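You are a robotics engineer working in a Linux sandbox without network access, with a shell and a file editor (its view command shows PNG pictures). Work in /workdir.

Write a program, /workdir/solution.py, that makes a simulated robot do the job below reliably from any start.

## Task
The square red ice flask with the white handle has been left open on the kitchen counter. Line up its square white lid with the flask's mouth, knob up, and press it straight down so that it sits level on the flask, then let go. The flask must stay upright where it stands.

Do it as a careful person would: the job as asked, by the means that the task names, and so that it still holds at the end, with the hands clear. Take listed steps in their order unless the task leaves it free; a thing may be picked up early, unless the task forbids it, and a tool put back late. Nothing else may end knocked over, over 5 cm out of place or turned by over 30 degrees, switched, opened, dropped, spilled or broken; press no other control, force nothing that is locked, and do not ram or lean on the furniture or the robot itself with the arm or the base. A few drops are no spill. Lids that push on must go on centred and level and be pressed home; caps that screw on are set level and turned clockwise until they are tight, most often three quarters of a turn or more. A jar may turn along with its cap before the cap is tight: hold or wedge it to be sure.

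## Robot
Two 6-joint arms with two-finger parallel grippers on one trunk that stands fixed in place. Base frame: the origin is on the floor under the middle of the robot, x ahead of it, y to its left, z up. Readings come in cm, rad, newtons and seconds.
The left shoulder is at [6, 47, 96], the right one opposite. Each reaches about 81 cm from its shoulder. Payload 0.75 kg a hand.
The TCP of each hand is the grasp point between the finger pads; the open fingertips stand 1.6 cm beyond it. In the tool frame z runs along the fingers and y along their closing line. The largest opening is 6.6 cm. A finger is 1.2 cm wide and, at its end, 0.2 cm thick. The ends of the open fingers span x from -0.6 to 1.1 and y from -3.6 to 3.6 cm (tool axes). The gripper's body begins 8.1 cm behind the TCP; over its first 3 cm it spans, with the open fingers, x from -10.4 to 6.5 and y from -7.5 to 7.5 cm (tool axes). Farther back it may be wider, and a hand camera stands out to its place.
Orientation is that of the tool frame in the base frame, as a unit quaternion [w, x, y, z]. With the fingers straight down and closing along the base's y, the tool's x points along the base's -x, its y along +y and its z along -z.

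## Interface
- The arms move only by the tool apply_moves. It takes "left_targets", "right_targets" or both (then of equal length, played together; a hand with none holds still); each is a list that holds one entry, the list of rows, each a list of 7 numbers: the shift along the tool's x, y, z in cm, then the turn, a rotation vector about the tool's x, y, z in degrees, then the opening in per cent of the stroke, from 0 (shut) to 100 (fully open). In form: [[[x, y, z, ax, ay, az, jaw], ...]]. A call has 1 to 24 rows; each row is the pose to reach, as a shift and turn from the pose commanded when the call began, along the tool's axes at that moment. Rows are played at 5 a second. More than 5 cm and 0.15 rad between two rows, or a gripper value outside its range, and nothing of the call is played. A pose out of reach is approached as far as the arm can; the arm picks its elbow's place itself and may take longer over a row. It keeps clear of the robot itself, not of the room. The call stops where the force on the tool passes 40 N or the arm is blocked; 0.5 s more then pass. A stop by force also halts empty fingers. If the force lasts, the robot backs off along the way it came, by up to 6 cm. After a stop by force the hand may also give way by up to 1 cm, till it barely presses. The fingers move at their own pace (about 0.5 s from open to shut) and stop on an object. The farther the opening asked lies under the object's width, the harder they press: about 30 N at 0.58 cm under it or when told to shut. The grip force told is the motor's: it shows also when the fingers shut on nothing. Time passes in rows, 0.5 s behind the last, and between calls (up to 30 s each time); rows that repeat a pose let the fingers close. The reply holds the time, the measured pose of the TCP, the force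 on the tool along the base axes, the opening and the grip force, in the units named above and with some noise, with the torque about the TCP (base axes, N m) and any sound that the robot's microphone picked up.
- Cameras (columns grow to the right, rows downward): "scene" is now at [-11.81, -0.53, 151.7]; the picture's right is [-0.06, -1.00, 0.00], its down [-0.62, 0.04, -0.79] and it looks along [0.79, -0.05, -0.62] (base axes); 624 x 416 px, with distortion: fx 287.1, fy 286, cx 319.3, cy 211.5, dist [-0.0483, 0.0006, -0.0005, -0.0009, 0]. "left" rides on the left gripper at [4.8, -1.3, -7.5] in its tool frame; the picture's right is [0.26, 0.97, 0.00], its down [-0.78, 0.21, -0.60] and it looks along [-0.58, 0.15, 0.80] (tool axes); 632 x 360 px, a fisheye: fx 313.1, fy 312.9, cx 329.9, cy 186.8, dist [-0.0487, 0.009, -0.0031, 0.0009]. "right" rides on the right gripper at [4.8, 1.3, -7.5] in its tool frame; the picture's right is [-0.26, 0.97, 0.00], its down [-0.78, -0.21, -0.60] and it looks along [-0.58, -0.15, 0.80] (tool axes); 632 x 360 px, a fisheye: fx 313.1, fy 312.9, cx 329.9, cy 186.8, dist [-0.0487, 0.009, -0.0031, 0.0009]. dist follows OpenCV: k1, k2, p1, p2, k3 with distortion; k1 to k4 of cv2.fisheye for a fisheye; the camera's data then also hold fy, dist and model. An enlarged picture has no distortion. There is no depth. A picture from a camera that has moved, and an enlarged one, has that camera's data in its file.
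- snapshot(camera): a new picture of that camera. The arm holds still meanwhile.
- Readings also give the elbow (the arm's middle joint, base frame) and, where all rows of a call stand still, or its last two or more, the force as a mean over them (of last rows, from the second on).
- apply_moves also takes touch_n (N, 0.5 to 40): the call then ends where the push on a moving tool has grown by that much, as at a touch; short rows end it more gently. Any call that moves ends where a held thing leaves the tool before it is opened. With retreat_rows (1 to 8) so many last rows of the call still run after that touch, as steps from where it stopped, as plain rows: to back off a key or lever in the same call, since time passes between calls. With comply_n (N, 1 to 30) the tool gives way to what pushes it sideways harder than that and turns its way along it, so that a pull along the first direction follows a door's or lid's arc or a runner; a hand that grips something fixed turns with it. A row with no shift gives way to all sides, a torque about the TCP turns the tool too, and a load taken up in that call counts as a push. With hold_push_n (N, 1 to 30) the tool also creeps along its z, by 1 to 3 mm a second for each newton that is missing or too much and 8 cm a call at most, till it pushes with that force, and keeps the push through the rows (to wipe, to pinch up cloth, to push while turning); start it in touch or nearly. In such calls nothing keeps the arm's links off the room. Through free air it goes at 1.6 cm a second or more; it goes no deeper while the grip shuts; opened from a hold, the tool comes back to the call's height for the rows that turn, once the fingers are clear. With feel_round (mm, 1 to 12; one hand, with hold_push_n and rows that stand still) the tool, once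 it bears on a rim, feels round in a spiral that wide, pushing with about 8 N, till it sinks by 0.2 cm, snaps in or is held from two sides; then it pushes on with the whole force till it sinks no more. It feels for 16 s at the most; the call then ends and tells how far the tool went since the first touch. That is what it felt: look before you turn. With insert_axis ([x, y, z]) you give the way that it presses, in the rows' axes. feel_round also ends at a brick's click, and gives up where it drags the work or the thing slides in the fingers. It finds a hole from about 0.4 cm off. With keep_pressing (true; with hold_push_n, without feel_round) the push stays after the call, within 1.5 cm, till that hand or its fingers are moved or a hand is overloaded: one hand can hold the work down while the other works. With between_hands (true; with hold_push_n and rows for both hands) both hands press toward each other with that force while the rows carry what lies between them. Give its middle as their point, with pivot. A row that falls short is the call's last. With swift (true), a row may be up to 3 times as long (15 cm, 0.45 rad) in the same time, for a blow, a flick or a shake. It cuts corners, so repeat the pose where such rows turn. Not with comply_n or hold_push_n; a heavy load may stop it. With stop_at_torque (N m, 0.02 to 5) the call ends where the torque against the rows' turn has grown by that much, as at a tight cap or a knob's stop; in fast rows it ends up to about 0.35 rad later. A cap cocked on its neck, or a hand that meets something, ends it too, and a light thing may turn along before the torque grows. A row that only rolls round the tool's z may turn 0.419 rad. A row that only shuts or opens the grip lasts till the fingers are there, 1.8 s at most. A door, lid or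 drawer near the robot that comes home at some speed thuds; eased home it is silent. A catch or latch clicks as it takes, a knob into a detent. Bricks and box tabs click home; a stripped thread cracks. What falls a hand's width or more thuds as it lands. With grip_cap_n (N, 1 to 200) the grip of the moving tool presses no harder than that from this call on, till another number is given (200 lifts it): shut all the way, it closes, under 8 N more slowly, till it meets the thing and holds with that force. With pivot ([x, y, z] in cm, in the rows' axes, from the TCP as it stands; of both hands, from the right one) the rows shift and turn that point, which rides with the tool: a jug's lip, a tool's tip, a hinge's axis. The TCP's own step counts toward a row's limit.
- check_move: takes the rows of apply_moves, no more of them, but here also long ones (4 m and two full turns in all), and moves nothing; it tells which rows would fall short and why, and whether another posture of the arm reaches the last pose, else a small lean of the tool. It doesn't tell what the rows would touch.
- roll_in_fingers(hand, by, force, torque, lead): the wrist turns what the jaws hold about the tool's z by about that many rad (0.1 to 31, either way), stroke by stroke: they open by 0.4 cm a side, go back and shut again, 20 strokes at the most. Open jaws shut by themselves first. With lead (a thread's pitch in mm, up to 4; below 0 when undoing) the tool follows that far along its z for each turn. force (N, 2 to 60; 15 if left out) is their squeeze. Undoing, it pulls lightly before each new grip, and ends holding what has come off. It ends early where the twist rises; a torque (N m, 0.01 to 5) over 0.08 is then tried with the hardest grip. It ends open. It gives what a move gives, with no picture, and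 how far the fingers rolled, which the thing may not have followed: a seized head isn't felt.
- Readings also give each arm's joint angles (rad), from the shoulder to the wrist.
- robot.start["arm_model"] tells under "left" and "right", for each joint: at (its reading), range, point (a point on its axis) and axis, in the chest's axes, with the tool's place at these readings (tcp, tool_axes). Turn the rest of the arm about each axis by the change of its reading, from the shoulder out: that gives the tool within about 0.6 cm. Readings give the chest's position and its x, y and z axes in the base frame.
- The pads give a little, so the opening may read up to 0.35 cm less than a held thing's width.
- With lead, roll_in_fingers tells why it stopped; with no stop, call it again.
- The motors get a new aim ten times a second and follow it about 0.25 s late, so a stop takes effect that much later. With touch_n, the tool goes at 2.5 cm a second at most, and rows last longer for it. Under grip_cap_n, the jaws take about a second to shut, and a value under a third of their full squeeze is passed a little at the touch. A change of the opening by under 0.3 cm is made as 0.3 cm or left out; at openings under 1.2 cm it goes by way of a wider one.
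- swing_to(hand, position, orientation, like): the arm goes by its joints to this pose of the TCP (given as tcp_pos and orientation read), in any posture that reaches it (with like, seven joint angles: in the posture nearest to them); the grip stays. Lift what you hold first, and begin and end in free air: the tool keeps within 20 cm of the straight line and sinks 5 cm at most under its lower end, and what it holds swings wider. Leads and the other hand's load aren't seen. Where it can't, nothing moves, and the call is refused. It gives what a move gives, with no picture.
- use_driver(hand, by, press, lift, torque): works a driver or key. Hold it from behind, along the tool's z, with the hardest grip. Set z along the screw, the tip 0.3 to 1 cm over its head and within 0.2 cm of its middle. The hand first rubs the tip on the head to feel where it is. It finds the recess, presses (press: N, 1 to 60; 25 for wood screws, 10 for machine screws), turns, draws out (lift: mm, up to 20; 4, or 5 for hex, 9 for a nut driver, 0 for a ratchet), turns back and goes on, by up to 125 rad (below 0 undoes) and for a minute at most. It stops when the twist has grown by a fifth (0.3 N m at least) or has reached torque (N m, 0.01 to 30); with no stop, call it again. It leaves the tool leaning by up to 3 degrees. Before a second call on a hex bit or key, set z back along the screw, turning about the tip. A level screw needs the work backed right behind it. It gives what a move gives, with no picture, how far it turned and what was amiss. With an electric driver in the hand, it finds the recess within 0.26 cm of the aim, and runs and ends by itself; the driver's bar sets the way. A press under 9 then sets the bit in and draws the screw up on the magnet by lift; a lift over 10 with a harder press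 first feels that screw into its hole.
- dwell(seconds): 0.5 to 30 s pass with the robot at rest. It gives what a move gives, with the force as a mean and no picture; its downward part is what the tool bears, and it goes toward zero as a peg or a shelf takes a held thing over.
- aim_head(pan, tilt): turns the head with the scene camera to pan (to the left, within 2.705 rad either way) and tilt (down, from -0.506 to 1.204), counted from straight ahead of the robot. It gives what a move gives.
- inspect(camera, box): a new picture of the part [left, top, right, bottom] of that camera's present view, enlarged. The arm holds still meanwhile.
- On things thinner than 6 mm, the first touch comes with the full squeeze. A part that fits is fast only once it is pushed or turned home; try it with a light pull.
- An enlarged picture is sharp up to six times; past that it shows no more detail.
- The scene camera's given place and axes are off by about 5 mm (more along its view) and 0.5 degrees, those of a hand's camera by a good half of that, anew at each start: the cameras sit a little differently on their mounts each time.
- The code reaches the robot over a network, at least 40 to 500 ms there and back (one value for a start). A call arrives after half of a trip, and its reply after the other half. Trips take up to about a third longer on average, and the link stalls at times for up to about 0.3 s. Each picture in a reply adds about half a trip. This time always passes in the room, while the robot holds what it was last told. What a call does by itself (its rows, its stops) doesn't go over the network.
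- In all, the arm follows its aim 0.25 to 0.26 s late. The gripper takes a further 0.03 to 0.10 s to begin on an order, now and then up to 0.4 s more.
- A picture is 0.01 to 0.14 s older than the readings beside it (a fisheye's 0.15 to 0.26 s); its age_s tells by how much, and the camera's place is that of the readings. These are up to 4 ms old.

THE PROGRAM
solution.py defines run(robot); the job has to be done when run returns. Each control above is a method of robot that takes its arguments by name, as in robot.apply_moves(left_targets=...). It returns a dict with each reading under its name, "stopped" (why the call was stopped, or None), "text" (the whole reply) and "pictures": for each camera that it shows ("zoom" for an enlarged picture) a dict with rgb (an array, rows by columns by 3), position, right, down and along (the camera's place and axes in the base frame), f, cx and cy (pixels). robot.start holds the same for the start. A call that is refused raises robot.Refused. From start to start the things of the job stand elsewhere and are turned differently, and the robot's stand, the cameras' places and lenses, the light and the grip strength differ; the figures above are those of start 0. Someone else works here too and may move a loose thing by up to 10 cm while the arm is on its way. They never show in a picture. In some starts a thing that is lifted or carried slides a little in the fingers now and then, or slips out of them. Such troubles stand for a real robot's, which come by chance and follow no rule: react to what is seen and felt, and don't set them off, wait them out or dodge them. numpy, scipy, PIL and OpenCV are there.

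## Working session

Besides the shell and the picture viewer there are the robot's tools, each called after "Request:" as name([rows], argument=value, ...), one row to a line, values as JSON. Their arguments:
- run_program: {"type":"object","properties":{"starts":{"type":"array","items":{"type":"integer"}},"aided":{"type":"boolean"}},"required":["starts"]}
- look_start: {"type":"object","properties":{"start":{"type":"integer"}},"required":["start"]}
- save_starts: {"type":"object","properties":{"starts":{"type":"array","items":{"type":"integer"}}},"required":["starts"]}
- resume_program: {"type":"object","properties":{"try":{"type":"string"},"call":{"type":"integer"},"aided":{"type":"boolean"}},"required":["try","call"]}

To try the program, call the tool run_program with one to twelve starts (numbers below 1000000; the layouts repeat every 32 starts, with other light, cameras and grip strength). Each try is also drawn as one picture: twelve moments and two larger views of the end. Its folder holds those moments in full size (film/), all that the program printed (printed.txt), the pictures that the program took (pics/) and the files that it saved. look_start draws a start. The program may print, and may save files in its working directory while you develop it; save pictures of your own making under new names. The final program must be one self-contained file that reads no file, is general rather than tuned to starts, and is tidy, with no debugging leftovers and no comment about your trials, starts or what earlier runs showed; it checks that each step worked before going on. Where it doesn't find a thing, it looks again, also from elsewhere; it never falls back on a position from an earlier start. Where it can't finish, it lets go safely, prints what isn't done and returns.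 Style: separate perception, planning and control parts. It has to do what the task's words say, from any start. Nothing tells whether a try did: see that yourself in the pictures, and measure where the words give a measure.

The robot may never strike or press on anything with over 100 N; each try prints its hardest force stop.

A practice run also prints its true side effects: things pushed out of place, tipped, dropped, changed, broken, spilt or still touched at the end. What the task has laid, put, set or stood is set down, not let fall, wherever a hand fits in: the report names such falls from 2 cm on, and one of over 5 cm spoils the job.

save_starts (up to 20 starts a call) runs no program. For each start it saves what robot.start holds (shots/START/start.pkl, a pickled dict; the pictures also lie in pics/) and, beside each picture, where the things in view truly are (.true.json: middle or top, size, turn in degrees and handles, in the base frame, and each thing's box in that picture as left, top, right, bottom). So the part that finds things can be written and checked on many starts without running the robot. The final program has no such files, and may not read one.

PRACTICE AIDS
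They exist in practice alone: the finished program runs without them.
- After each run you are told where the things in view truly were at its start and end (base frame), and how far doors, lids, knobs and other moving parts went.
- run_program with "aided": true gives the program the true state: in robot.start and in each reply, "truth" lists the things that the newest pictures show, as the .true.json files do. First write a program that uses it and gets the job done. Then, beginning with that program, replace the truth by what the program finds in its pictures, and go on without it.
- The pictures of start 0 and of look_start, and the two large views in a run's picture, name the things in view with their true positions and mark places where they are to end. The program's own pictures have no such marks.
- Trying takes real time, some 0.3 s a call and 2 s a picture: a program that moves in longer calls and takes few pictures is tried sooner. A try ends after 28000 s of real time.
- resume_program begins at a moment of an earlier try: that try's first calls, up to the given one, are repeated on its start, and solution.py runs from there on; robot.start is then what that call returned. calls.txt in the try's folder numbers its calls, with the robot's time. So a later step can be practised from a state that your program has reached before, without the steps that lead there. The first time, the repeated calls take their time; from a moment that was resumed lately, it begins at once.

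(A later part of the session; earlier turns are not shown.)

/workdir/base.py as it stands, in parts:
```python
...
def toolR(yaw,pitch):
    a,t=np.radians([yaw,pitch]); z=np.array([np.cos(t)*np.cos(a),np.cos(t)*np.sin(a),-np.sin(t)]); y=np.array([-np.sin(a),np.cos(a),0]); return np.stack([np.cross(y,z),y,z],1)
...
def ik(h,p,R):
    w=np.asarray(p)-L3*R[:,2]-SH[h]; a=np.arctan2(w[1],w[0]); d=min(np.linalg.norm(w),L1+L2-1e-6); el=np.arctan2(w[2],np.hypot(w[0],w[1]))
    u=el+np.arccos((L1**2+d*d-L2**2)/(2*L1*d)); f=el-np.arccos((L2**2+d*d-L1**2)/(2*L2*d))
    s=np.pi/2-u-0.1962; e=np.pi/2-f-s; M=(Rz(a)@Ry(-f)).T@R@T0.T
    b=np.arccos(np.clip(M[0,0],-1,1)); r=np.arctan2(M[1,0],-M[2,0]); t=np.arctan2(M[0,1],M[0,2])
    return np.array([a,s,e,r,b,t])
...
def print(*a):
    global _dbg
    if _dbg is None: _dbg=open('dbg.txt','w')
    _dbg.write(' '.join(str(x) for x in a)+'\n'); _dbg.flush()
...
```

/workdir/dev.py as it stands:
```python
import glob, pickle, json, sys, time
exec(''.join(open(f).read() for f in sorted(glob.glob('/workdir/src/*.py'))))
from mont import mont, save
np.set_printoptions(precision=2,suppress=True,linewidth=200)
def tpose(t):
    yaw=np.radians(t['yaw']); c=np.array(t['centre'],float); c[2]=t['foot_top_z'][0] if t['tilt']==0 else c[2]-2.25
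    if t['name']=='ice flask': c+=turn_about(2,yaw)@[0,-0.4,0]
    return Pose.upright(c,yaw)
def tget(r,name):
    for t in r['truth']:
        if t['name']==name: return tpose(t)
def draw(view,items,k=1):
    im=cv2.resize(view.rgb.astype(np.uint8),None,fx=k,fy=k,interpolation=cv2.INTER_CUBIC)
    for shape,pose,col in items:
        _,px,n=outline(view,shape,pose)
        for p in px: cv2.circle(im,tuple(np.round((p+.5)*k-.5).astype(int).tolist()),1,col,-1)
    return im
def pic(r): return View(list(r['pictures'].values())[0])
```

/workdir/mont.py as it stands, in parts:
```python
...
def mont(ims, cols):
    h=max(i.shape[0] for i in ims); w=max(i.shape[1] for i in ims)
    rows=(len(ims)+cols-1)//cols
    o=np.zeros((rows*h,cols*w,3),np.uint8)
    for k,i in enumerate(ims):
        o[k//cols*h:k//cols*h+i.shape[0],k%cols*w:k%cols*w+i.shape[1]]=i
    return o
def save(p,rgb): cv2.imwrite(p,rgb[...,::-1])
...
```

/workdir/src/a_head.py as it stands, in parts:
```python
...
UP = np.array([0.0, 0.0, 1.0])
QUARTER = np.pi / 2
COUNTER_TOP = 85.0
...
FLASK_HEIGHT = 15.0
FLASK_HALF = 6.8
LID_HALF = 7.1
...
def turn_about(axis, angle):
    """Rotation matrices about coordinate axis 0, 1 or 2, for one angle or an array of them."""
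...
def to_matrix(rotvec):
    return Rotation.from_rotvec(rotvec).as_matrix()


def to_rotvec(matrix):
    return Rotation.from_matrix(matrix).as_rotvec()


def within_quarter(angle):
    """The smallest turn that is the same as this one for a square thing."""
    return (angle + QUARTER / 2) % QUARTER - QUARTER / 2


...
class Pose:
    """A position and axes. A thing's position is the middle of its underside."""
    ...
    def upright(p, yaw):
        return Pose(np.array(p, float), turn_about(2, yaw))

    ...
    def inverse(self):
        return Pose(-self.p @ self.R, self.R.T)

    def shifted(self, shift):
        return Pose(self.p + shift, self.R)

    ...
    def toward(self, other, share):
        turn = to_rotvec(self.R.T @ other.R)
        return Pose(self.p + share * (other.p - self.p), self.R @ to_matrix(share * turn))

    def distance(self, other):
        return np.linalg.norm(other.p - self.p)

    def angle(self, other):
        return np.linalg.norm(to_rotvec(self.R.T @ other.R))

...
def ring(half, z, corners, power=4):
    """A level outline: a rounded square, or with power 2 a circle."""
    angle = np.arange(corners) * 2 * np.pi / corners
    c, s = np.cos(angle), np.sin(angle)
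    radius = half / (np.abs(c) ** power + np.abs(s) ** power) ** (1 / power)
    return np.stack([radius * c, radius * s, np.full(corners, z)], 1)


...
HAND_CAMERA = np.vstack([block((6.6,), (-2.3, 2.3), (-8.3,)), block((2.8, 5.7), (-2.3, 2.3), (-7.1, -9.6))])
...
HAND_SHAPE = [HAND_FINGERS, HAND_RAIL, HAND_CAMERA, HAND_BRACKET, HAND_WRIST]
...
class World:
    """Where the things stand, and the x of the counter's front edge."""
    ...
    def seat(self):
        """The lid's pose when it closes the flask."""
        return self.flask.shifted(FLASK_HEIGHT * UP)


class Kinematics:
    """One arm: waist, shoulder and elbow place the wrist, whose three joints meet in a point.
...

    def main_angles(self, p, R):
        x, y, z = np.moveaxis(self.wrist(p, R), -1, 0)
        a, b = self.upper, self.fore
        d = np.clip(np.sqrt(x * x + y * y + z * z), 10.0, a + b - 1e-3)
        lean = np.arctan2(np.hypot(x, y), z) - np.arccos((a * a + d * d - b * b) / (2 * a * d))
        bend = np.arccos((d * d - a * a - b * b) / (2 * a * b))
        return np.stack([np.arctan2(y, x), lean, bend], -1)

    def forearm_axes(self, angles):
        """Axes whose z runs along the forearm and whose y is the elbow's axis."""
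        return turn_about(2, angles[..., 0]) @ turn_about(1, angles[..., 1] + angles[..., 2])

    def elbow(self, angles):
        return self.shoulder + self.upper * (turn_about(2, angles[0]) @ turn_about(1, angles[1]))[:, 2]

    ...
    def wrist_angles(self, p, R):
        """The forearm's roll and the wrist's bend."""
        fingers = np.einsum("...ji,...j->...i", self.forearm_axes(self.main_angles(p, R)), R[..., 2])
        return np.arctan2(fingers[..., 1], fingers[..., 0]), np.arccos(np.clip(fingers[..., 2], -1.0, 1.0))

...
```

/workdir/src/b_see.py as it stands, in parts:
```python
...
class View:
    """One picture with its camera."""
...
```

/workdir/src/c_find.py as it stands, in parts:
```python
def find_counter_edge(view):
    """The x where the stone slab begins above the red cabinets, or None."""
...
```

```bash
cd /workdir
python3 - <<'E'
import re
s=open('src/a_head.py').read()
s=s.replace('''    def main_angles(self, p, R):''','''    def slack(self, p, R):
        """How far the wrist is short of the arm's full stretch."""
        return self.upper + self.fore - np.linalg.norm(self.wrist(p, R), axis=-1)

    def within_reach(self, tool):
        """This pose, drawn toward the shoulder if it would stretch the arm out."""
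        wrist = self.wrist(tool.p, tool.R)
        return tool.shifted(wrist / np.linalg.norm(wrist) * min(self.slack(tool.p, tool.R) - 0.3, 0.0))

    def main_angles(self, p, R):''')
open('src/a_head.py','w').write(s)
E
cat > src/d_plan.py <<'E'
# ======================================================================================
# Planning
# ======================================================================================
# A way is a list of stations. A station is a lid's place with the heading and pitch of the
# hand that would hold its knob there. Each entry may be an array, with one entry an option.

GRIP_HEIGHT = 3.6       # where the fingers' middle line crosses the knob, above the lid's underside
GRIP_LEAD = 0.3         # how far beyond the TCP it does so
LIFT = 3.0              # the gap under a carried lid
HIGH_ROAD = COUNTER_TOP + FLASK_HEIGHT + 3.0
PITCHES = np.radians([25, 28, 31, 35, 40, 45, 50])
LOOKING_PITCH = np.radians(45)
MOST_TIP = np.radians(20)
RELAY_COST = 4.0
HOPELESS = 1e3

HAND_POINTS = np.vstack(HAND_SHAPE)
LID_POINTS = ring(LID_HALF, 0.0, 16)


def tool_at(lid_p, heading, pitch):
    """The tool's position and axes at a station. The hand's camera is below the fingers."""
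    R = turn_about(2, heading) @ turn_about(1, QUARTER + np.asarray(pitch))
    return lid_p + GRIP_HEIGHT * UP - GRIP_LEAD * R[..., 2], R


def eased(arm, lid_p, heading, pitch, flattest):
    """This station, with a flatter pitch where the arm would be nearly stretched out."""
    for _ in range(7):
        tight = arm.slack(*tool_at(lid_p, heading, pitch)) < 4.0
        pitch = np.where(tight, np.maximum(pitch - 0.05, flattest), pitch)
    return lid_p, heading, pitch


def way_in(arm, lid_p, heading, pitch):
    """An empty hand's way to the knob: high up, a look from afar, a close look, and there."""
    ahead = turn_about(2, heading)[..., 0]
    far = lid_p - 7.0 * ahead + 6.0 * UP
    high = far - 6.0 * ahead + np.maximum(HIGH_ROAD - far[..., 2:], 2.0) * UP
    steep = np.maximum(pitch, LOOKING_PITCH)
    return [eased(arm, high, heading, steep, pitch), eased(arm, far, heading, steep, pitch),
            (lid_p - 2.0 * ahead + 2.2 * UP, heading, pitch), (lid_p, heading, pitch)]


def way_over(arm, world, start, goal, heading, pitch, turn, lift):
    """The lid's way: lifted, half way or risen beside the flask, over the goal, and there."""
    lifted, over = start + lift * UP, goal + LIFT * UP
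    out = (start - world.flask.p) * [1, 1, 0]
    beside = start - out * np.maximum(1.0 - 19.0 / (np.linalg.norm(out, axis=-1, keepdims=True) + 1e-6), 0.0)
    beside[..., 2] = np.maximum(over[..., 2], lifted[..., 2])
    middle = np.where(over[..., 2:] > world.seat.p[2], beside, 0.5 * (lifted + over))
    first, second = (np.linalg.norm((middle - end)[..., :2], axis=-1) for end in (lifted, over))
    return [(lifted, heading, pitch),
            eased(arm, middle, heading + turn * first / (first + second + 1e-6), pitch, pitch - MOST_TIP),
            (over, heading + turn, pitch), (goal, heading + turn, pitch)]


def along(way):
    """Tool positions and axes at and between a way's stations (axes: option, step)."""
    count = len(way)
    blend = np.stack([np.interp(np.arange(3 * count - 2) / 3, np.arange(count), row) for row in np.eye(count)], 1)
    places, headings, pitches = (np.stack(column, 1) for column in zip(*way))
    return tool_at(blend @ places, headings @ blend.T, pitches @ blend.T)


def placed(points, p, R):
    return points @ np.swapaxes(R, -1, -2) + p[..., None, :]


def flask_distance(flask, points):
    """How far points are from the flask, with room for its handle on any side."""
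    local = (points - flask.p) @ flask.R
    x, y, z = np.abs(local[..., 0]), np.abs(local[..., 1]), local[..., 2]

    def prism(half, corner, low, high):
        aside = np.hypot(np.maximum(x - half + corner, 0), np.maximum(y - half + corner, 0)) - corner
        return np.hypot(np.maximum(aside, 0), np.maximum(np.maximum(low - z, z - high), 0))

    return np.minimum(prism(FLASK_HALF, 3.7, 0.0, FLASK_HEIGHT), prism(8.0, 3.0, 8.5, 13.0))


def penalty(value, fine, limit):
    """0 while the value is on the good side of `fine`, rising to 4 at the limit, hopeless beyond."""
    excess = np.maximum((value - fine) / (limit - fine), 0.0)
    return 4.0 * excess ** 2 + HOPELESS * (excess > 1.0)


def posture_cost(arm, world, p, R):
    """The cost of tool poses (axes: option, step): stretch, wrist singularity, flask and counter."""
    roll, bend = arm.wrist_angles(p, R)
    camera = placed(HAND_CAMERA, p, R)
    headroom = np.maximum(camera[..., 2] - COUNTER_TOP, world.edge - 1.0 - camera[..., 0])
    return (2.0 * penalty(arm.slack(p, R).min(1), 5.5, 0.6)
            + penalty(bend.min(1), 0.35, 0.08) + penalty(bend.max(1), 1.5, 1.9)
            + penalty(np.abs(roll).max(1), 1.5, 2.4)
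            + 2.0 * penalty(flask_distance(world.flask, placed(HAND_POINTS, p, R)).min((1, 2)), 3.0, 0.7)
            + 2.0 * penalty(headroom.min((1, 2)), 2.5, 0.6))


def carry_cost(arm, world, start, yaw, goal, heading, pitch, turn, holding):
    """The cost of taking, carrying and leaving the lid, for each option."""
    carried = along(way_over(arm, world, start, goal, heading, pitch, turn, 0.0 if holding else LIFT)[:-1])
    ways = [carried, along(way_in(arm, goal, heading + turn, pitch))]
    if not holding:
        ways.append(along(way_in(arm, start, heading, pitch)))
    p, R = (np.concatenate(column, 1) for column in zip(*ways))

    grip_p, grip_R = tool_at(start, heading, pitch)
    rim_in_tool = (placed(LID_POINTS, start, turn_about(2, yaw)) - grip_p[:, None]) @ grip_R
    gaps = flask_distance(world.flask, placed(rim_in_tool[:, None], *carried)).min(2)
    return (posture_cost(arm, world, p, R)
            + 2.0 * penalty(gaps.min(1), np.minimum(2.5, gaps[:, 0]), np.minimum(0.7, gaps[:, 0] - 0.5))
            + penalty(np.maximum(np.abs(heading), np.abs(heading + turn)), 1.05, 1.5)
            + ((pitch - np.radians(38)) / 0.4) ** 2 + 0.5 * turn ** 2)


def combinations(*values):
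    """Every combination of the values' entries, as one array each."""
    picks = np.meshgrid(*[np.arange(len(v)) for v in values], indexing="ij")
    return [np.asarray(v)[pick.ravel()] for v, pick in zip(values, picks)]


@dataclass(frozen=True)
class Carry:
    """One hand takes the lid from this heading and pitch, turns it and sets it down at the goal."""
    hand: str
    heading: float
    pitch: float
    turn: float
    goal: Pose
    closes: bool
    cost: float


def heading_to(arm, place):
    return np.arctan2(place[1] - arm.shoulder[1], place[0] - arm.shoulder[0])


def in_range(arm, places):
    return np.linalg.norm(places - arm.shoulder, axis=-1) < arm.upper + arm.fore + arm.tool - 1.0


def best_carry(arms, world, goal, grip):
    """The cheapest way to bring the lid to the goal. `grip` is the hand, heading and pitch that hold it."""
    lid, best = world.lid, None
    for hand, arm in arms.items():
        if (grip and hand != grip[0]) or not in_range(arm, np.array([goal.p, lid.p])).all():
            continue
        headings = grip[1:2] if grip else heading_to(arm, lid.p) + np.radians(np.arange(-70, 71, 4))
        turns = within_quarter(goal.yaw - lid.yaw) + QUARTER * np.array([-1, 0, 1])
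        start, yaw, end, heading, pitch, turn = combinations(
            [lid.p], [lid.yaw], [goal.p], headings, grip[2:] if grip else PITCHES, turns)
        cost = carry_cost(arm, world, start, yaw, end, heading, pitch, turn, bool(grip))
        k = cost.argmin()
        if cost[k] < (best.cost if best else HOPELESS):
            closes = goal.p[2] > COUNTER_TOP + FLASK_HEIGHT / 2
            best = Carry(hand, heading[k], pitch[k], turn[k], Pose.upright(goal.p, lid.yaw + turn[k]), closes, cost[k])
    return best


def free_spots(world):
    """Places along the counter's front where the lid would lie safely, clear of the flask."""
    x, y = combinations(world.edge + np.array([4.0, 5.5, 7.0, 9.0]), np.arange(-40.0, 40.0, 1.5))
    places = np.stack([x, y, np.full_like(x, world.flask.p[2])], 1)
    return places[flask_distance(world.flask, places) > LID_HALF + 1.0]


def relay_spots(arms, world):
    """Poses on the counter from which some arm can close the flask, with that cost, cheapest first."""
    places = free_spots(world)
    places = places[np.logical_and.reduce([in_range(arm, places) for arm in arms.values()])]
    spots = []
    for arm in arms.values():
        for place in places if in_range(arm, world.seat.p) else []:
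            start, end, heading, last, pitch = combinations(
                [place], [world.seat.p], heading_to(arm, place) + np.radians(np.arange(-30, 31, 10)),
                heading_to(arm, world.seat.p) + np.radians([-20, -10, 0, 10, 20]), PITCHES[:5])
            yaw = world.flask.yaw - (last - heading)
            rims = placed(LID_POINTS, start + 10.0 * UP, turn_about(2, yaw))
            cost = (carry_cost(arm, world, start, yaw, end, heading, pitch, last - heading, False)
                    + 2.0 * penalty(flask_distance(world.flask, rims).min(1), 2.5, 0.7)
                    + penalty(place[0] - world.edge, 8.0, 3.5))
            if cost.min() < HOPELESS:
                spots.append((cost.min(), Pose.upright(place, yaw[cost.argmin()])))
    return sorted(spots, key=lambda spot: spot[0])


def plan_carry(arms, world, grip=None):
    """The next carry: onto the flask, or to a spot from where that is much easier. None if there is none."""
    best = best_carry(arms, world, world.seat, grip)
    total = best.cost if best else HOPELESS
    if not best or (total > RELAY_COST and world.lid.p[2] < world.seat.p[2] - 2.0):
        for cost, spot in relay_spots(arms, world)[:15]:
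            if cost + RELAY_COST >= total:
                break
            carry = best_carry(arms, world, spot, grip)
            if carry and carry.cost + cost + RELAY_COST < total:
                best, total = carry, carry.cost + cost + RELAY_COST
    return best


E
cat > tplan.py <<'E'
from dev import *
def info(arms,w,c):
    arm=arms[c.hand]; way=way_in(arm,w.lid.p,c.heading,c.pitch)+way_over(arm,w,w.lid.p,c.goal.p,c.heading,c.pitch,c.turn,LIFT)
    return '%s %s h%.0f(%.0f) p%.0f tip%.0f t%.0f c%.1f wr %s'%(c.hand[0],'CLOSE' if c.closes else (c.goal.p[:2]-[w.edge,0]).round(1),np.degrees(c.heading),np.degrees(c.heading-heading_to(arm,w.lid.p)),np.degrees(c.pitch),np.degrees(c.pitch-way[5][2]),np.degrees(c.turn),c.cost,np.array([np.linalg.norm(arm.wrist(*tool_at(*p))) for p in way]).round(1))
def plans(arms,w):
    out=[]
    for k in range(3):
        c=plan_carry(arms,w)
        if c is None: out.append('NONE'); break
        out.append(info(arms,w,c))
        if c.closes: break
        w=World(w.edge,w.flask,c.goal)
    return ' | '.join(out if len(out)==1 else [out[0].split(' wr')[0]]+out[1:])
def one(s):
    d=pickle.load(open(f'shots/{s}/start.pkl','rb')); t=json.load(open(f'shots/{s}/pics/000_scene.true.json'))['things']
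    arms={h:Kinematics(d,h) for h in ('left','right')}; e=find_counter_edge(View(d['pictures']['scene']))
    w=World(e,tpose(t[1]),tpose(t[0])); t0=time.time(); o=plans(arms,w)
    return '%d e%.1f %.1fs %s'%(s,e,time.time()-t0,o)
if __name__=='__main__':
    from multiprocessing import Pool
    print('\n'.join(Pool(4).map(one,range(32))))
E
nproc; time python3 tplan.py
```

```text
2
0 e55.6 2.1s l [4.  3.5] h-53(-22) p40 tip0 t21 c0.1 | r CLOSE h29(-14) p28 tip14 t-5 c2.3 wr [53.7 54.8 54.7 56.5 56.7 56.5 54.1 53.1]
1 e49.9 3.4s l [5.5 5. ] h-17(18) p40 tip0 t9 c0.0 | r CLOSE h28(-18) p31 tip11 t15 c1.1 wr [52.8 53.4 53.9 55.5 55.8 56.1 51.6 50.5]
2 e50.2 4.2s l [4. 8.] h-61(-30) p45 tip0 t38 c0.3 | r CLOSE h27(-22) p25 tip11 t-15 c1.9 wr [54.9 55.5 54.9 56.5 56.7 56.6 50.1 49. ]
3 e49.3 0.9s l CLOSE h-1(26) p25 tip0 t-38 c10.9 wr [49.2 48.7 47.9 49.4 49.5 53.1 59.4 58.5]
4 e49.5 1.6s l [4. 8.] h7(38) p40 tip0 t-28 c0.1 | r CLOSE h27(-22) p28 tip17 t5 c2.0 wr [54.5 55.  54.9 56.5 56.7 56.6 56.7 55.7]
5 e49.2 3.3s l [7.  3.5] h3(22) p40 tip0 t-31 c0.2 | r CLOSE h31(-14) p35 tip11 t-16 c1.0 wr [51.6 52.4 53.7 55.4 55.7 56.1 54.7 53.5]
6 e49.7 0.4s r CLOSE h26(-18) p31 tip0 t-36 c0.7 wr [50.5 50.9 51.2 52.9 53.1 55.1 50.  48.8]
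7 e50.5 3.7s l [7. 2.] h5(26) p40 tip0 t-34 c0.2 | r CLOSE h34(-10) p35 tip6 t-7 c0.8 wr [50.9 51.9 53.3 55.  55.3 55.8 49.1 47.9]
8 e55.1 1.3s NONE
9 e56.0 1.8s l [4. 8.] h-59(-34) p40 tip0 t12 c0.0 | r CLOSE h32(-14) p25 tip20 t-24 c12.4 wr [55.8 56.5 57.6 59.4 59.5 58.7 54.9 53.9]
10 e49.6 2.5s l [5.5 6.5] h9(42) p35 tip0 t-30 c0.2 | r CLOSE h33(-14) p31 tip11 t-26 c1.1 wr [52.8 53.8 54.3 56.  56.3 56.1 53.1 52. ]
11 e49.7 0.6s l CLOSE h-49(-22) p28 tip0 t5 c7.4 wr [46.  45.5 45.  46.6 46.8 51.  59.1 58.2]
12 e49.9 3.0s l [ 5.5 11. ] h-51(-22) p40 tip0 t-8 c0.0 | r CLOSE h40(-10) p28 tip20 t-15 c7.9 wr [55.4 56.  56.9 58.7 58.9 57.7 58.5 57.6]
13 e50.9 3.5s l [9. 2.] h-46(-22) p35 tip0 t-11 c0.0 | r CLOSE h28(-14) p31 tip14 t-16 c1.2 wr [53.  54.  54.5 56.2 56.5 56.1 54.9 53.9]
14 e50.0 1.7s l CLOSE h-47(-18) p28 tip0 t-7 c10.0 wr [45.4 45.1 44.7 46.4 46.6 51.6 59.9 59. ]
15 e48.5 3.8s l [7. 5.] h-57(-22) p45 tip0 t29 c0.2 | r CLOSE h28(-18) p31 tip9 t25 c1.1 wr [52.8 53.5 54.  55.6 55.9 56.1 50.3 49.2]
16 e50.1 3.5s l [5.5 5. ] h-48(-14) p40 tip0 t-10 c0.0 | r CLOSE h28(-18) p31 tip6 t-7 c0.9 wr [52.9 53.6 54.  55.7 55.9 56.  48.  46.8]
17 e50.6 0.3s l CLOSE h-36(-10) p28 tip0 t-10 c12.5 wr [45.7 45.9 45.7 47.5 47.7 51.8 60.  59. ]
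18 e50.0 1.2s l CLOSE h-3(22) p25 tip0 t-36 c12.2 wr [46.9 46.4 45.5 47.2 47.3 52.2 59.8 58.9]
19 e48.9 4.9s l [7. 2.] h-35(2) p40 tip0 t-18 c0.1 | r CLOSE h22(-22) p31 tip0 t22 c0.6 wr [52.1 52.4 52.7 54.3 54.6 54.9 46.2 44.9]
20 e50.8 0.2s r CLOSE h26(-18) p31 tip6 t-19 c0.9 wr [53.1 53.8 54.2 55.9 56.1 56.1 52.6 51.5]
21 e49.6 3.0s l [4.  9.5] h-17(14) p45 tip0 t-43 c0.4 | r CLOSE h36(-14) p28 tip17 t-15 c2.4 wr [53.9 55.  55.  56.7 56.9 56.5 55.7 54.7]
22 e55.4 3.0s l [5.5 5. ] h-54(-26) p40 tip0 t0 c0.0 | r CLOSE h33(-10) p31 tip20 t-16 c6.0 wr [54.9 56.2 56.9 58.7 58.9 57.3 58.7 57.7]
23 e49.5 2.8s l [7.  3.5] h1(26) p40 tip0 t-26 c0.1 | r CLOSE h35(-10) p35 tip11 t-7 c0.9 wr [51.2 52.2 53.6 55.3 55.6 55.9 54.7 53.5]
24 e50.6 2.9s l [4. 8.] h-3(22) p40 tip0 t-16 c0.0 | r CLOSE h23(-26) p25 tip20 t-4 c3.4 wr [56.1 56.5 55.9 57.4 57.6 57.3 54.1 53.1]
25 e49.0 3.2s l [4. 8.] h-48(-22) p45 tip0 t40 c0.3 | r CLOSE h27(-22) p28 tip17 t-5 c1.4 wr [54.2 54.7 54.6 56.2 56.4 56.3 55.8 54.8]
26 e50.6 2.0s l [4. 8.] h6(22) p40 tip0 t-24 c0.1 | r CLOSE h39(-10) p31 tip11 t-26 c1.7 wr [53.  54.1 54.7 56.5 56.7 56.1 51.3 50.1]
27 e48.2 3.5s l [4.  9.5] h-16(18) p40 tip0 t-1 c0.0 | r CLOSE h41(-10) p31 tip11 t-26 c1.7 wr [52.6 53.7 54.3 56.1 56.3 56.6 56.6 55.5]
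28 e50.2 3.0s l [7. 2.] h-57(-26) p40 tip0 t40 c0.3 | r CLOSE h30(-14) p31 tip9 t-5 c0.8 wr [51.3 52.  52.5 54.2 54.5 55.9 53.2 52.1]
29 e49.4 2.2s l [9. 2.] h-51(-30) p40 tip0 t-3 c0.0 | r CLOSE h29(-14) p31 tip11 t-6 c0.8 wr [52.1 52.9 53.4 55.1 55.4 56.  54.4 53.4]
30 e49.9 2.9s l [4.  9.5] h-11(18) p40 tip0 t5 c0.0 | r CLOSE h32(-18) p28 tip14 t-15 c4.0 wr [54.8 55.7 55.7 57.4 57.6 56.5 50.4 49.3]
31 e51.9 1.1s l [ 4.  12.5] h-8(18) p40 tip0 t11 c0.0 | r CLOSE h40(-10) p25 tip20 t-24 c12.7 wr [55.8 55.9 57.8 59.7 59.8 58.9 56.8 55.9]
real	0m21.869s
user	0m38.566s
sys	0m2.815s
```

```bash
cd /workdir && python3 - <<'E'
s=open('src/d_plan.py').read()
s=s.replace("prism(8.0, 3.0, 8.5, 13.0)","prism(8.0, 4.3, 8.5, 13.0)")
a=s.index("def free_spots"); b=s.index("def plan_carry")
s=s[:a]+'''def counter_spots(world):
    """Places along the counter's front where the lid lies clear of the flask, and the cost of their risk."""
    inset, y = combinations([3.0, 4.0, 5.5, 7.0, 9.0], np.arange(-40.0, 40.0, 1.5))
    places = np.stack([world.edge + inset, y, np.full_like(y, world.flask.p[2])], 1)
    free = flask_distance(world.flask, places) > LID_HALF + 1.0
    return places[free], penalty(inset[free], 7.0, 2.9)


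def rim_spots(arms, world):
    """Places where the lid rests on the rim, a little toward either arm, and the cost of their risk."""
    shift, heading = combinations([2.5, 3.5, 4.5], [heading_to(arm, world.seat.p) for arm in arms.values()])
    return world.seat.p - shift[:, None] * turn_about(2, heading)[..., 0], 1.0 + penalty(shift, 2.0, 4.6)


def relay_spots(arms, world):
    """Poses that both arms reach and from which one can close the flask, with that cost, cheapest first."""
    spots = []
    for place, risk in zip(*map(np.concatenate, zip(counter_spots(world), rim_spots(arms, world)))):
        if not all(in_range(arm, place) for arm in arms.values()):
            continue
        for arm in (arm for arm in arms.values() if in_range(arm, world.seat.p)):
            start, end, heading, last, pitch = combinations(
                [place], [world.seat.p], heading_to(arm, place) + np.radians(np.arange(-30, 21, 10)),
                heading_to(arm, world.seat.p) + np.radians([-20, -10, 0, 10, 20]), PITCHES[:5])
            yaw = world.flask.yaw - (last - heading)
            cost = risk + carry_cost(arm, world, start, yaw, end, heading, pitch, last - heading, False)
            if place[2] < world.seat.p[2] - 2.0:
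                rims = placed(LID_POINTS, start + 10.0 * UP, turn_about(2, yaw))
                cost += 2.0 * penalty(flask_distance(world.flask, rims).min(1), 2.5, 0.7)
            if cost.min() < HOPELESS:
                spots.append((cost.min(), Pose.upright(place, yaw[cost.argmin()])))
    return sorted(spots, key=lambda spot: spot[0])


'''+s[b:]
s=s.replace("closes = goal.p[2] > COUNTER_TOP + FLASK_HEIGHT / 2","closes = goal.distance(world.seat) < 0.1")
s=s.replace("relay_spots(arms, world)[:15]","relay_spots(arms, world)[:20]")
open('src/d_plan.py','w').write(s)
s=open('tplan.py').read()
s=s.replace("(c.goal.p[:2]-[w.edge,0]).round(1)","((c.goal.p[:2]-[w.edge,0]).round(1) if c.goal.p[2]<90 else 'RIM%.1f'%c.goal.distance(w.seat))").replace("out[0].split(' wr')[0]]","out[0] if 'RIM' in out[0] else out[0].split(' wr')[0]]").replace('Pool(4)','Pool(2)')
open('tplan.py','w').write(s)
E
time python3 tplan.py | grep -E "^(0|3|4|8|9|11|12|14|17|18|21|22|24|30|31) "
```

```text
0 e55.6 1.1s l [4.  3.5] h-57(-26) p40 tip0 t31 c0.2 | r CLOSE h29(-14) p28 tip14 t-15 c2.0 wr [53.7 54.8 54.7 56.5 56.7 56.6 54.8 53.7]
3 e49.3 1.7s l RIM3.5 h-5(22) p28 tip0 t-35 c2.9 wr [48.1 47.9 47.5 49.1 49.3 53.2 56.8 55.8] | r CLOSE h43(2) p28 tip0 t-3 c1.5 wr [52.6 55.6 54.2 55.4 56.4 56.4 56.8 55.8]
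4 e49.5 1.6s l [4. 8.] h7(38) p40 tip0 t-28 c0.1 | r CLOSE h27(-22) p28 tip17 t5 c1.9 wr [54.5 55.  54.9 56.5 56.7 56.6 56.7 55.7]
8 e55.1 1.8s l RIM4.5 h-53(-22) p25 tip0 t4 c11.9 wr [47.5 47.2 46.3 47.9 48.1 53.2 59.8 58.9] | r CLOSE h24(-14) p31 tip0 t-4 c0.5 wr [50.6 54.1 52.3 53.2 54.3 54.3 55.  53.9]
9 e56.0 1.5s l [3. 8.] h-11(14) p40 tip0 t12 c0.0 | r CLOSE h32(-14) p25 tip20 t-24 c6.7 wr [56.1 56.6 56.9 58.7 58.8 57.9 54.9 53.9]
11 e49.7 0.8s l CLOSE h-49(-22) p28 tip0 t5 c7.4 wr [46.  45.5 45.  46.6 46.8 51.  59.1 58.2]
12 e49.9 1.9s l [ 5.5 11. ] h-51(-22) p40 tip0 t-8 c0.0 | r CLOSE h40(-10) p28 tip20 t-15 c7.3 wr [55.4 56.  56.9 58.7 58.9 57.7 58.5 57.6]
14 e50.0 1.8s l RIM3.5 h-47(-18) p31 tip0 t-4 c2.3 wr [45.4 45.1 45.3 46.9 47.2 52.4 57.3 56.3] | r CLOSE h15(-26) p31 tip0 t-3 c0.5 wr [51.7 54.4 52.3 53.1 54.2 54.2 54.4 53.3]
17 e50.6 1.3s l CLOSE h-36(-10) p28 tip0 t-10 c12.5 wr [45.7 45.9 45.7 47.5 47.7 51.8 60.  59. ]
18 e50.0 1.7s l RIM3.5 h1(26) p28 tip0 t-43 c3.3 wr [47.9 47.3 46.8 48.3 48.5 53.2 57.2 56.2] | r CLOSE h35(-6) p28 tip0 t7 c0.5 wr [51.1 55.  52.4 53.5 54.6 54.6 54.9 53.9]
21 e49.6 2.6s l [3.  9.5] h-17(14) p45 tip0 t-42 c0.4 | r CLOSE h32(-18) p28 tip17 t-16 c1.5 wr [54.1 54.9 54.9 56.5 56.7 56.2 56.1 55.1]
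22 e55.4 0.9s l [4. 5.] h-50(-22) p40 tip0 t-9 c0.0 | r CLOSE h30(-14) p28 tip17 t-7 c3.4 wr [54.5 55.6 55.6 57.4 57.6 56.4 57.6 56.7]
24 e50.6 2.2s l [3. 8.] h-51(-26) p40 tip0 t-6 c0.0 | r CLOSE h27(-22) p25 tip17 t-14 c1.2 wr [54.5 55.1 54.5 56.1 56.2 56.2 54.9 53.9]
30 e49.9 2.6s l [3. 8.] h-11(18) p40 tip0 t5 c0.0 | r CLOSE h28(-22) p25 tip11 t-15 c1.2 wr [54.1 54.7 54.  55.7 55.8 56.1 50.2 49.1]
31 e51.9 3.3s l [ 3.  12.5] h-8(18) p40 tip0 t12 c0.0 | r CLOSE h41(-10) p28 tip20 t-25 c8.9 wr [56.2 56.  57.7 59.5 59.7 58.5 57.6 56.6]
real	0m29.093s
user	0m52.063s
sys	0m3.401s
```

```bash
cd /workdir && sed -i 's/return places\[free\], penalty(inset\[free\], 7.0, 2.9)/return places[free], 2.0 * penalty(inset[free], 6.5, 2.9)/' src/d_plan.py && cat > src/e_arm.py <<'E'
# ======================================================================================
# Control: one arm
# ======================================================================================

OPEN, SHUT = 100.0, 0.0
FAST, SLOW = 2.0, 0.6                               # cm a row

# Waist, shoulder and elbow stay this far beyond their command while they turn up or down.
LAG_RISING = np.array([-0.002, 0.006, 0.0])
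LAG_FALLING = np.array([0.002, 0.043, 0.014])
STANDSTILL = np.array([0.0008, 0.0015, 0.004])      # a smaller step doesn't count as a turn
JOINT_STIFFNESS = np.array([21500.0, 21500.0, 30000.0])     # N cm / rad
WRIST_STIFFNESS = 30000.0

REST_POSTURE = [0.0, 0.1, 0.0, 1.5, 0.0, 1.0, 0.0]


class Setback(Exception):
    """A step went wrong in a way that a fresh look and a new attempt can mend."""


class Arm:
    """Moves one hand, making up for the play in its joints and for the errors of its readings.

    Poses given to it and `tool` are as the head camera sees them; `reading` and `command` are
    as the motors count.
    """

    def __init__(self, robot, hand):
        self.robot, self.hand = robot, hand
        self.model = Kinematics(robot.start, hand)
        self.offset, self.twist = np.zeros(3), np.eye(3)
        self.jaw = OPEN
        self.read(robot.start)
        self.command = self.reading

    def read(self, reply):
        w, x, y, z = reply[f"{self.hand}_orientation"]
        self.reading = Pose(np.array(reply[f"{self.hand}_tcp_pos"], float), Rotation.from_quat([x, y, z, w]).as_matrix())
        self.gap = reply[f"{self.hand}_finger_gap"]
        self.push = reply[f"{self.hand}_wrist_force"][2]

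    @property
    def tool(self):
        return Pose(self.reading.p - self.offset, self.reading.R @ self.twist.T)

    def calibrate(self, tool):
        """Take note that the tool has been seen at this pose."""
        self.offset, self.twist = self.reading.p - tool.p, tool.R.T @ self.reading.R

    def play(self, commands):
        """Run through these commands. False if the robot stopped the arm on the way."""
        poses = []
        for last, command in zip([self.command] + commands, commands):
            count = int(max(last.distance(command) / 3.5, last.angle(command) / 0.12)) + 1
            poses += [last.toward(command, (k + 1) / count) for k in range(count)]
        for first in range(0, len(poses), 24):
            steps = [self.command.inverse() @ pose for pose in poses[first:first + 24]]
            rows = [[*step.p.tolist(), *np.degrees(to_rotvec(step.R)).tolist(), self.jaw] for step in steps]
            reply = self.robot.apply_moves(**{f"{self.hand}_targets": [rows]})
            self.read(reply)
            self.command = self.reading if reply["stopped"] else self.command @ steps[-1]
            if reply["stopped"]:
                return False
        return True

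    def command_for(self, angles, lag, R):
        """The command under which the main joints, with this lag, stand at these angles and the tool at R."""
        model = self.model
        return model.pose(angles - lag, model.forearm_axes(angles - lag) @ model.forearm_axes(angles).T @ R)

    def commands_to(self, goal, pace):
        """Commands that lead the reading straight to the goal. A joint takes up its play before it turns back."""
        model, last = self.model, self.reading
        angles = model.main_angles(last.p, last.R)
        lag = angles - model.main_angles(self.command.p, self.command.R)
        trim = self.command_for(angles, lag, last.R).R.T @ self.command.R
        count = int(max(last.distance(goal), 25.0 * last.angle(goal)) / pace) + 1
        commands, turned_at = [], angles
        for k in range(count):
            pose = model.within_reach(self.reading.toward(goal, (k + 1) / count))
            ahead = model.main_angles(pose.p, pose.R)
            rising, falling = ahead > turned_at + STANDSTILL, ahead < turned_at - STANDSTILL
            new_lag = np.where(rising, np.minimum(lag, LAG_RISING), np.where(falling, np.maximum(lag, LAG_FALLING), lag))
            if np.abs(new_lag - lag).max() > 0.015:
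                commands.append(self.command_for(angles, new_lag, last.R @ trim))
            commands.append(self.command_for(ahead, new_lag, pose.R @ trim))
            turned_at = np.where(rising | falling, ahead, turned_at)
            last, angles, lag = pose, ahead, new_lag
        return commands

    def move(self, target, pace=FAST):
        """Go straight to the target. Near full stretch the joints' friction alone can stop a call."""
        goal = Pose(target.p + self.offset, target.R @ self.twist)
        holding = self.jaw == SHUT
        for _ in range(5):
            arrived = self.play(self.commands_to(goal, pace))
            if holding and not self.holds_knob():
                raise Setback("the lid has slipped out of the fingers")
            if arrived:
                return
        raise Setback(f"the {self.hand} arm is blocked")

    def settle(self, target, tolerance):
        """Go to a near target and trim what is left over."""
        for _ in range(4):
            self.move(target, SLOW)
            if np.all(np.abs(self.tool.p - target.p) < tolerance * np.array([1, 1, 2])):
                return

    def bear(self, force):
        """Push straight down with about this force. Each joint is wound up by its share, so nothing slides."""
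        model, tool = self.model, self.reading
        angles = model.main_angles(tool.p, tool.R)
        out = turn_about(2, angles[0])[:, 0]
        levers = np.array([0.0, (tool.p - model.shoulder) @ out, (tool.p - model.elbow(angles)) @ out])
        lag = LAG_RISING * [0, 1, 1] - force * levers / JOINT_STIFFNESS
        droop = to_matrix(force * model.tool * np.cross(UP, tool.R[:, 2]) / WRIST_STIFFNESS)
        command = self.command_for(angles, lag, droop @ tool.R)
        return self.play([self.command.toward(command, share) for share in (0.25, 0.5, 0.75, 1.0, 1.0, 1.0)])

    def touch_down(self):
        """Sink gently till what the hand holds rests on something."""
        for _ in range(6):
            height = self.reading.p[2]
            self.bear(4.0)
            if height - self.reading.p[2] < 0.25:
                return
        raise Setback("the lid finds nothing to rest on")

    def grip(self, jaw):
        self.jaw = jaw
        self.play([self.command] * 4)

    def holds_knob(self):
        return abs(self.gap - KNOB_WIDTH) < 0.5

    def let_go(self):
        """Take the load off, then open."""
        self.bear(-4.0)
        self.grip(OPEN)

    def rest_pose(self):
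        place = np.array([38.0, 1.05 * self.model.shoulder[1], 112.0])
        return Pose(place, turn_about(1, QUARTER + np.radians(60)))

    def swing_to_rest(self):
        """Go by the joints to a pose out of the head camera's way, with the wrist the right way round."""
        rest = self.rest_pose()
        x, y, z, w = Rotation.from_matrix(rest.R).as_quat().tolist()
        try:
            reply = self.robot.swing_to(hand=self.hand, position=rest.p.tolist(), orientation=[w, x, y, z], like=REST_POSTURE)
        except self.robot.Refused:
            self.move(rest)
        else:
            self.read(reply)
            self.command = self.reading if reply["stopped"] else rest


E
python3 - <<'E'
exec(open('/workdir/base.py').read().split('_dbg=None')[0])
print(ik('right',[38,-49.35,112],toolR(0,60)))
E
python3 - <<'E'
import pickle
L=pickle.load(open('/workdir/runs/010_start1/log.pkl','rb'))
for t,r in L[:6]: print(t,{k:(v if k not in('pictures','truth','cmd') else '..') for k,v in r.items()})
print({k:v for k,v in L[4][1]['pictures']['zoom'].items() if k!='rgb'})
E
```

```text
[-0.11 -0.45  1.9   0.06  1.17 -0.11]
 {'stopped': None, 'text': 't: 1.5\nleft_tcp_pos: [38.23, 49.62, 111.15]\nleft_orientation: [0.241, 0.0, 0.97, 0.0]\nleft_wrist_force: [11.6, 1.7, 6.6]\nleft_wrist_torque: [0.06, 0.44, -0.08]\nleft_finger_gap: 6.61\nleft_finger_force: 0.0\nleft_joint angles: [-0.115, -0.421, 0.0, 1.892, 0.058, 1.187, -0.124]\nleft_elbow: [-0.79, 46.18, 125.79]\nright_tcp_pos: [31.3, -16.62, 112.95]\nright_orientation: [-0.004, -0.001, 1.0, -0.004]\nright_wrist_force: [0.1, -0.9, 0.5]\nright_wrist_torque: [-0.1, -0.05, 0.0]\nright_finger_gap: 6.61\nright_finger_force: 0.2\nright_joint angles: [0.876, 0.171, 0.0, 1.117, 0.002, 1.864, 0.874]\nright_elbow: [13.01, -38.61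, 124.6]\nchest position: [0.0, -0.01, 96.01]\nchest axes: [[1.0, 0.0, 0.0], [0.0, 1.0, 0.0], [0.0, 0.0, 1.0]]\nhead pan, tilt: [-0.112, 0.698]', 't': 1.5, 'left_tcp_pos': [38.23, 49.62, 111.15], 'left_orientation': [0.241, 0.0, 0.97, 0.0], 'left_wrist_force': [11.6, 1.7, 6.6], 'left_wrist_torque': [0.06, 0.44, -0.08], 'left_finger_gap': 6.61, 'left_finger_force': 0.0, 'left_joint angles': [-0.115, -0.421, 0.0, 1.892, 0.058, 1.187, -0.124], 'left_elbow': [-0.79, 46.18, 125.79], 'right_tcp_pos': [31.3, -16.62, 112.95], 'right_orientation': [-0.004, -0.001, 1.0, -0.004], 'right_wrist_force': [0.1, -0.9, 0.5], 'right_wrist_torque': [-0.1, -0.05, 0.0], 'right_finger_gap': 6.61, 'right_finger_force': 0.2, 'right_joint angles': [0.876, 0.171, 0.0, 1.117, 0.002, 1.864, 0.874], 'right_elbow': [13.01, -38.61, 124.6], 'chest position': [0.0, -0.01, 96.01], 'chest axes': [[1.0, 0.0, 0.0], [0.0, 1.0, 0.0], [0.0, 0.0, 1.0]], 'head pan, tilt': [-0.112, 0.698], 'truth': '..', 'pictures': '..', 'cmd': '..'}
 {'stopped': None, 'text': 't: 3.4\nleft_tcp_pos: [38.23, 49.38, 111.16]\nleft_orientation: [0.244, -0.001, 0.97, -0.001]\nleft_wrist_force: [9.8, 2.2, 6.4]\nleft_wrist_torque: [-0.15, 0.43, -0.07]\nleft_finger_gap: 6.61\nleft_finger_force: 0.0\nleft_joint angles: [-0.106, -0.426, 0.0, 1.899, 0.056, 1.178, -0.113]\nleft_elbow: [-0.9, 46.29, 125.8]\nright_tcp_pos: [38.28, -49.26, 111.21]\nright_orientation: [0.243, 0.001, 0.97, 0.002]\nright_wrist_force: [11.5, 0.5, 7.4]\nright_wrist_torque: [-0.03, 0.45, -0.01]\nright_finger_gap: 6.61\nright_finger_force: 0.0\nright_joint angles: [-0.101, -0.422, 0.0, 1.892, 0.056, 1.185, -0.108]\nright_elbow: [-0.8, -46.3, 125.78]\nchest position: [0.0, -0.01, 96.01]\nchest axes: [[1.0, -0.0001, 0.0], [0.0001, 1.0, 0.0], [0.0, 0.0, 1.0]]\nhead pan,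 tilt: [-0.112, 0.698]', 't': 3.4, 'left_tcp_pos': [38.23, 49.38, 111.16], 'left_orientation': [0.244, -0.001, 0.97, -0.001], 'left_wrist_force': [9.8, 2.2, 6.4], 'left_wrist_torque': [-0.15, 0.43, -0.07], 'left_finger_gap': 6.61, 'left_finger_force': 0.0, 'left_joint angles': [-0.106, -0.426, 0.0, 1.899, 0.056, 1.178, -0.113], 'left_elbow': [-0.9, 46.29, 125.8], 'right_tcp_pos': [38.28, -49.26, 111.21], 'right_orientation': [0.243, 0.001, 0.97, 0.002], 'right_wrist_force': [11.5, 0.5, 7.4], 'right_wrist_torque': [-0.03, 0.45, -0.01], 'right_finger_gap': 6.61, 'right_finger_force': 0.0, 'right_joint angles': [-0.101, -0.422, 0.0, 1.892, 0.056, 1.185, -0.108], 'right_elbow': [-0.8, -46.3, 125.78], 'chest position': [0.0, -0.01, 96.01], 'chest axes': [[1.0, -0.0001, 0.0], [0.0001, 1.0, 0.0], [0.0, 0.0, 1.0]], 'head pan, tilt': [-0.112, 0.698], 'truth': '..', 'pictures': '..', 'cmd': '..'}
 {'stopped': None, 'text': 't: 4.6\nleft_tcp_pos: [38.22, 49.38, 111.15]\nleft_orientation: [0.244, -0.001, 0.97, -0.001]\nleft_wrist_force: [10.5, 2.4, 6.5]\nleft_wrist_torque: [-0.11, 0.37, -0.06]\nleft_finger_gap: 6.61\nleft_finger_force: 0.1\nleft_joint angles: [-0.106, -0.428, 0.0, 1.899, 0.056, 1.178, -0.113]\nleft_elbow: [-1.02, 46.31, 125.81]\nright_tcp_pos: [38.28, -49.31, 111.17]\nright_orientation: [0.245, -0.001, 0.97, 0.002]\nright_wrist_force: [10.5, 0.4, 7.1]\nright_wrist_torque: [-0.03, 0.47, 0.01]\nright_finger_gap: 6.61\nright_finger_force: 0.1\nright_joint angles: [-0.105, -0.424, 0.0, 1.895, 0.058, 1.18, -0.115]\nright_elbow: [-0.9, -46.3, 125.79]\nchest position: [0.0, -0.01, 96.01]\nchest axes: [[1.0, 0.0, 0.0], [0.0, 1.0, 0.0], [0.0, 0.0, 1.0]]\nhead pan, tilt: [0.0, 0.702]', 't': 4.6, 'left_tcp_pos': [38.22, 49.38, 111.15], 'left_orientation': [0.244, -0.001, 0.97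, -0.001], 'left_wrist_force': [10.5, 2.4, 6.5], 'left_wrist_torque': [-0.11, 0.37, -0.06], 'left_finger_gap': 6.61, 'left_finger_force': 0.1, 'left_joint angles': [-0.106, -0.428, 0.0, 1.899, 0.056, 1.178, -0.113], 'left_elbow': [-1.02, 46.31, 125.81], 'right_tcp_pos': [38.28, -49.31, 111.17], 'right_orientation': [0.245, -0.001, 0.97, 0.002], 'right_wrist_force': [10.5, 0.4, 7.1], 'right_wrist_torque': [-0.03, 0.47, 0.01], 'right_finger_gap': 6.61, 'right_finger_force': 0.1, 'right_joint angles': [-0.105, -0.424, 0.0, 1.895, 0.058, 1.18, -0.115], 'right_elbow': [-0.9, -46.3, 125.79], 'chest position': [0.0, -0.01, 96.01], 'chest axes': [[1.0, 0.0, 0.0], [0.0, 1.0, 0.0], [0.0, 0.0, 1.0]], 'head pan, tilt': [0.0, 0.702], 'truth': '..', 'pictures': '..'}
wide {'stopped': None, 'text': 'taken', 'taken': '', 'truth': '..', 'pictures': '..'}
lid {'stopped': None, 'text': '6.53 times; it has an f, cx and cy of its own', '6.53 times; it has an f, cx and cy of its own': '', 'truth': '..', 'pictures': '..'}
flask {'stopped': None, 'text': '5.05 times; it has an f, cx and cy of its own', '5.05 times; it has an f, cx and cy of its own': '', 'truth': '..', 'pictures': '..'}
{'position': array([-1.1940e+01,  1.0000e-02,  1.5138e+02]), 'right': array([ 4.e-04, -1.e+00,  0.e+00]), 'down': array([-6.449e-01, -2.000e-04, -7.643e-01]), 'along': array([ 7.643e-01,  3.000e-04, -6.449e-01]), 'f': 2084.7, 'cx': 533.3, 'cy': 140.9, 'age_s': 0.038}
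```

```bash
cd /workdir && sed -i 's/^REST_POSTURE = .*/REST_POSTURE = [-0.1, -0.45, 0.0, 1.9, 0.05, 1.15, -0.1]/' src/e_arm.py && python3 - <<'E'
from dev import *
L=pickle.load(open('runs/008_start6/log.pkl','rb'))
print([(i,t) for i,(t,r) in enumerate(L) if t])
ims=[pic(r).rgb.astype(np.uint8) for t,r in L if t in('shut','hover')][:4]
save('view/a.png',mont(ims,2))
E
```

```text
[(4, 'lid'), (5, 'flask'), (11, 'shut'), (13, 'hover'), (15, 'hover'), (16, 'hover'), (23, 'hover'), (24, 'hover'), (27, 'down'), (29, 'down'), (31, 'down'), (33, 'down'), (35, 'down'), (37, 'down')]
```

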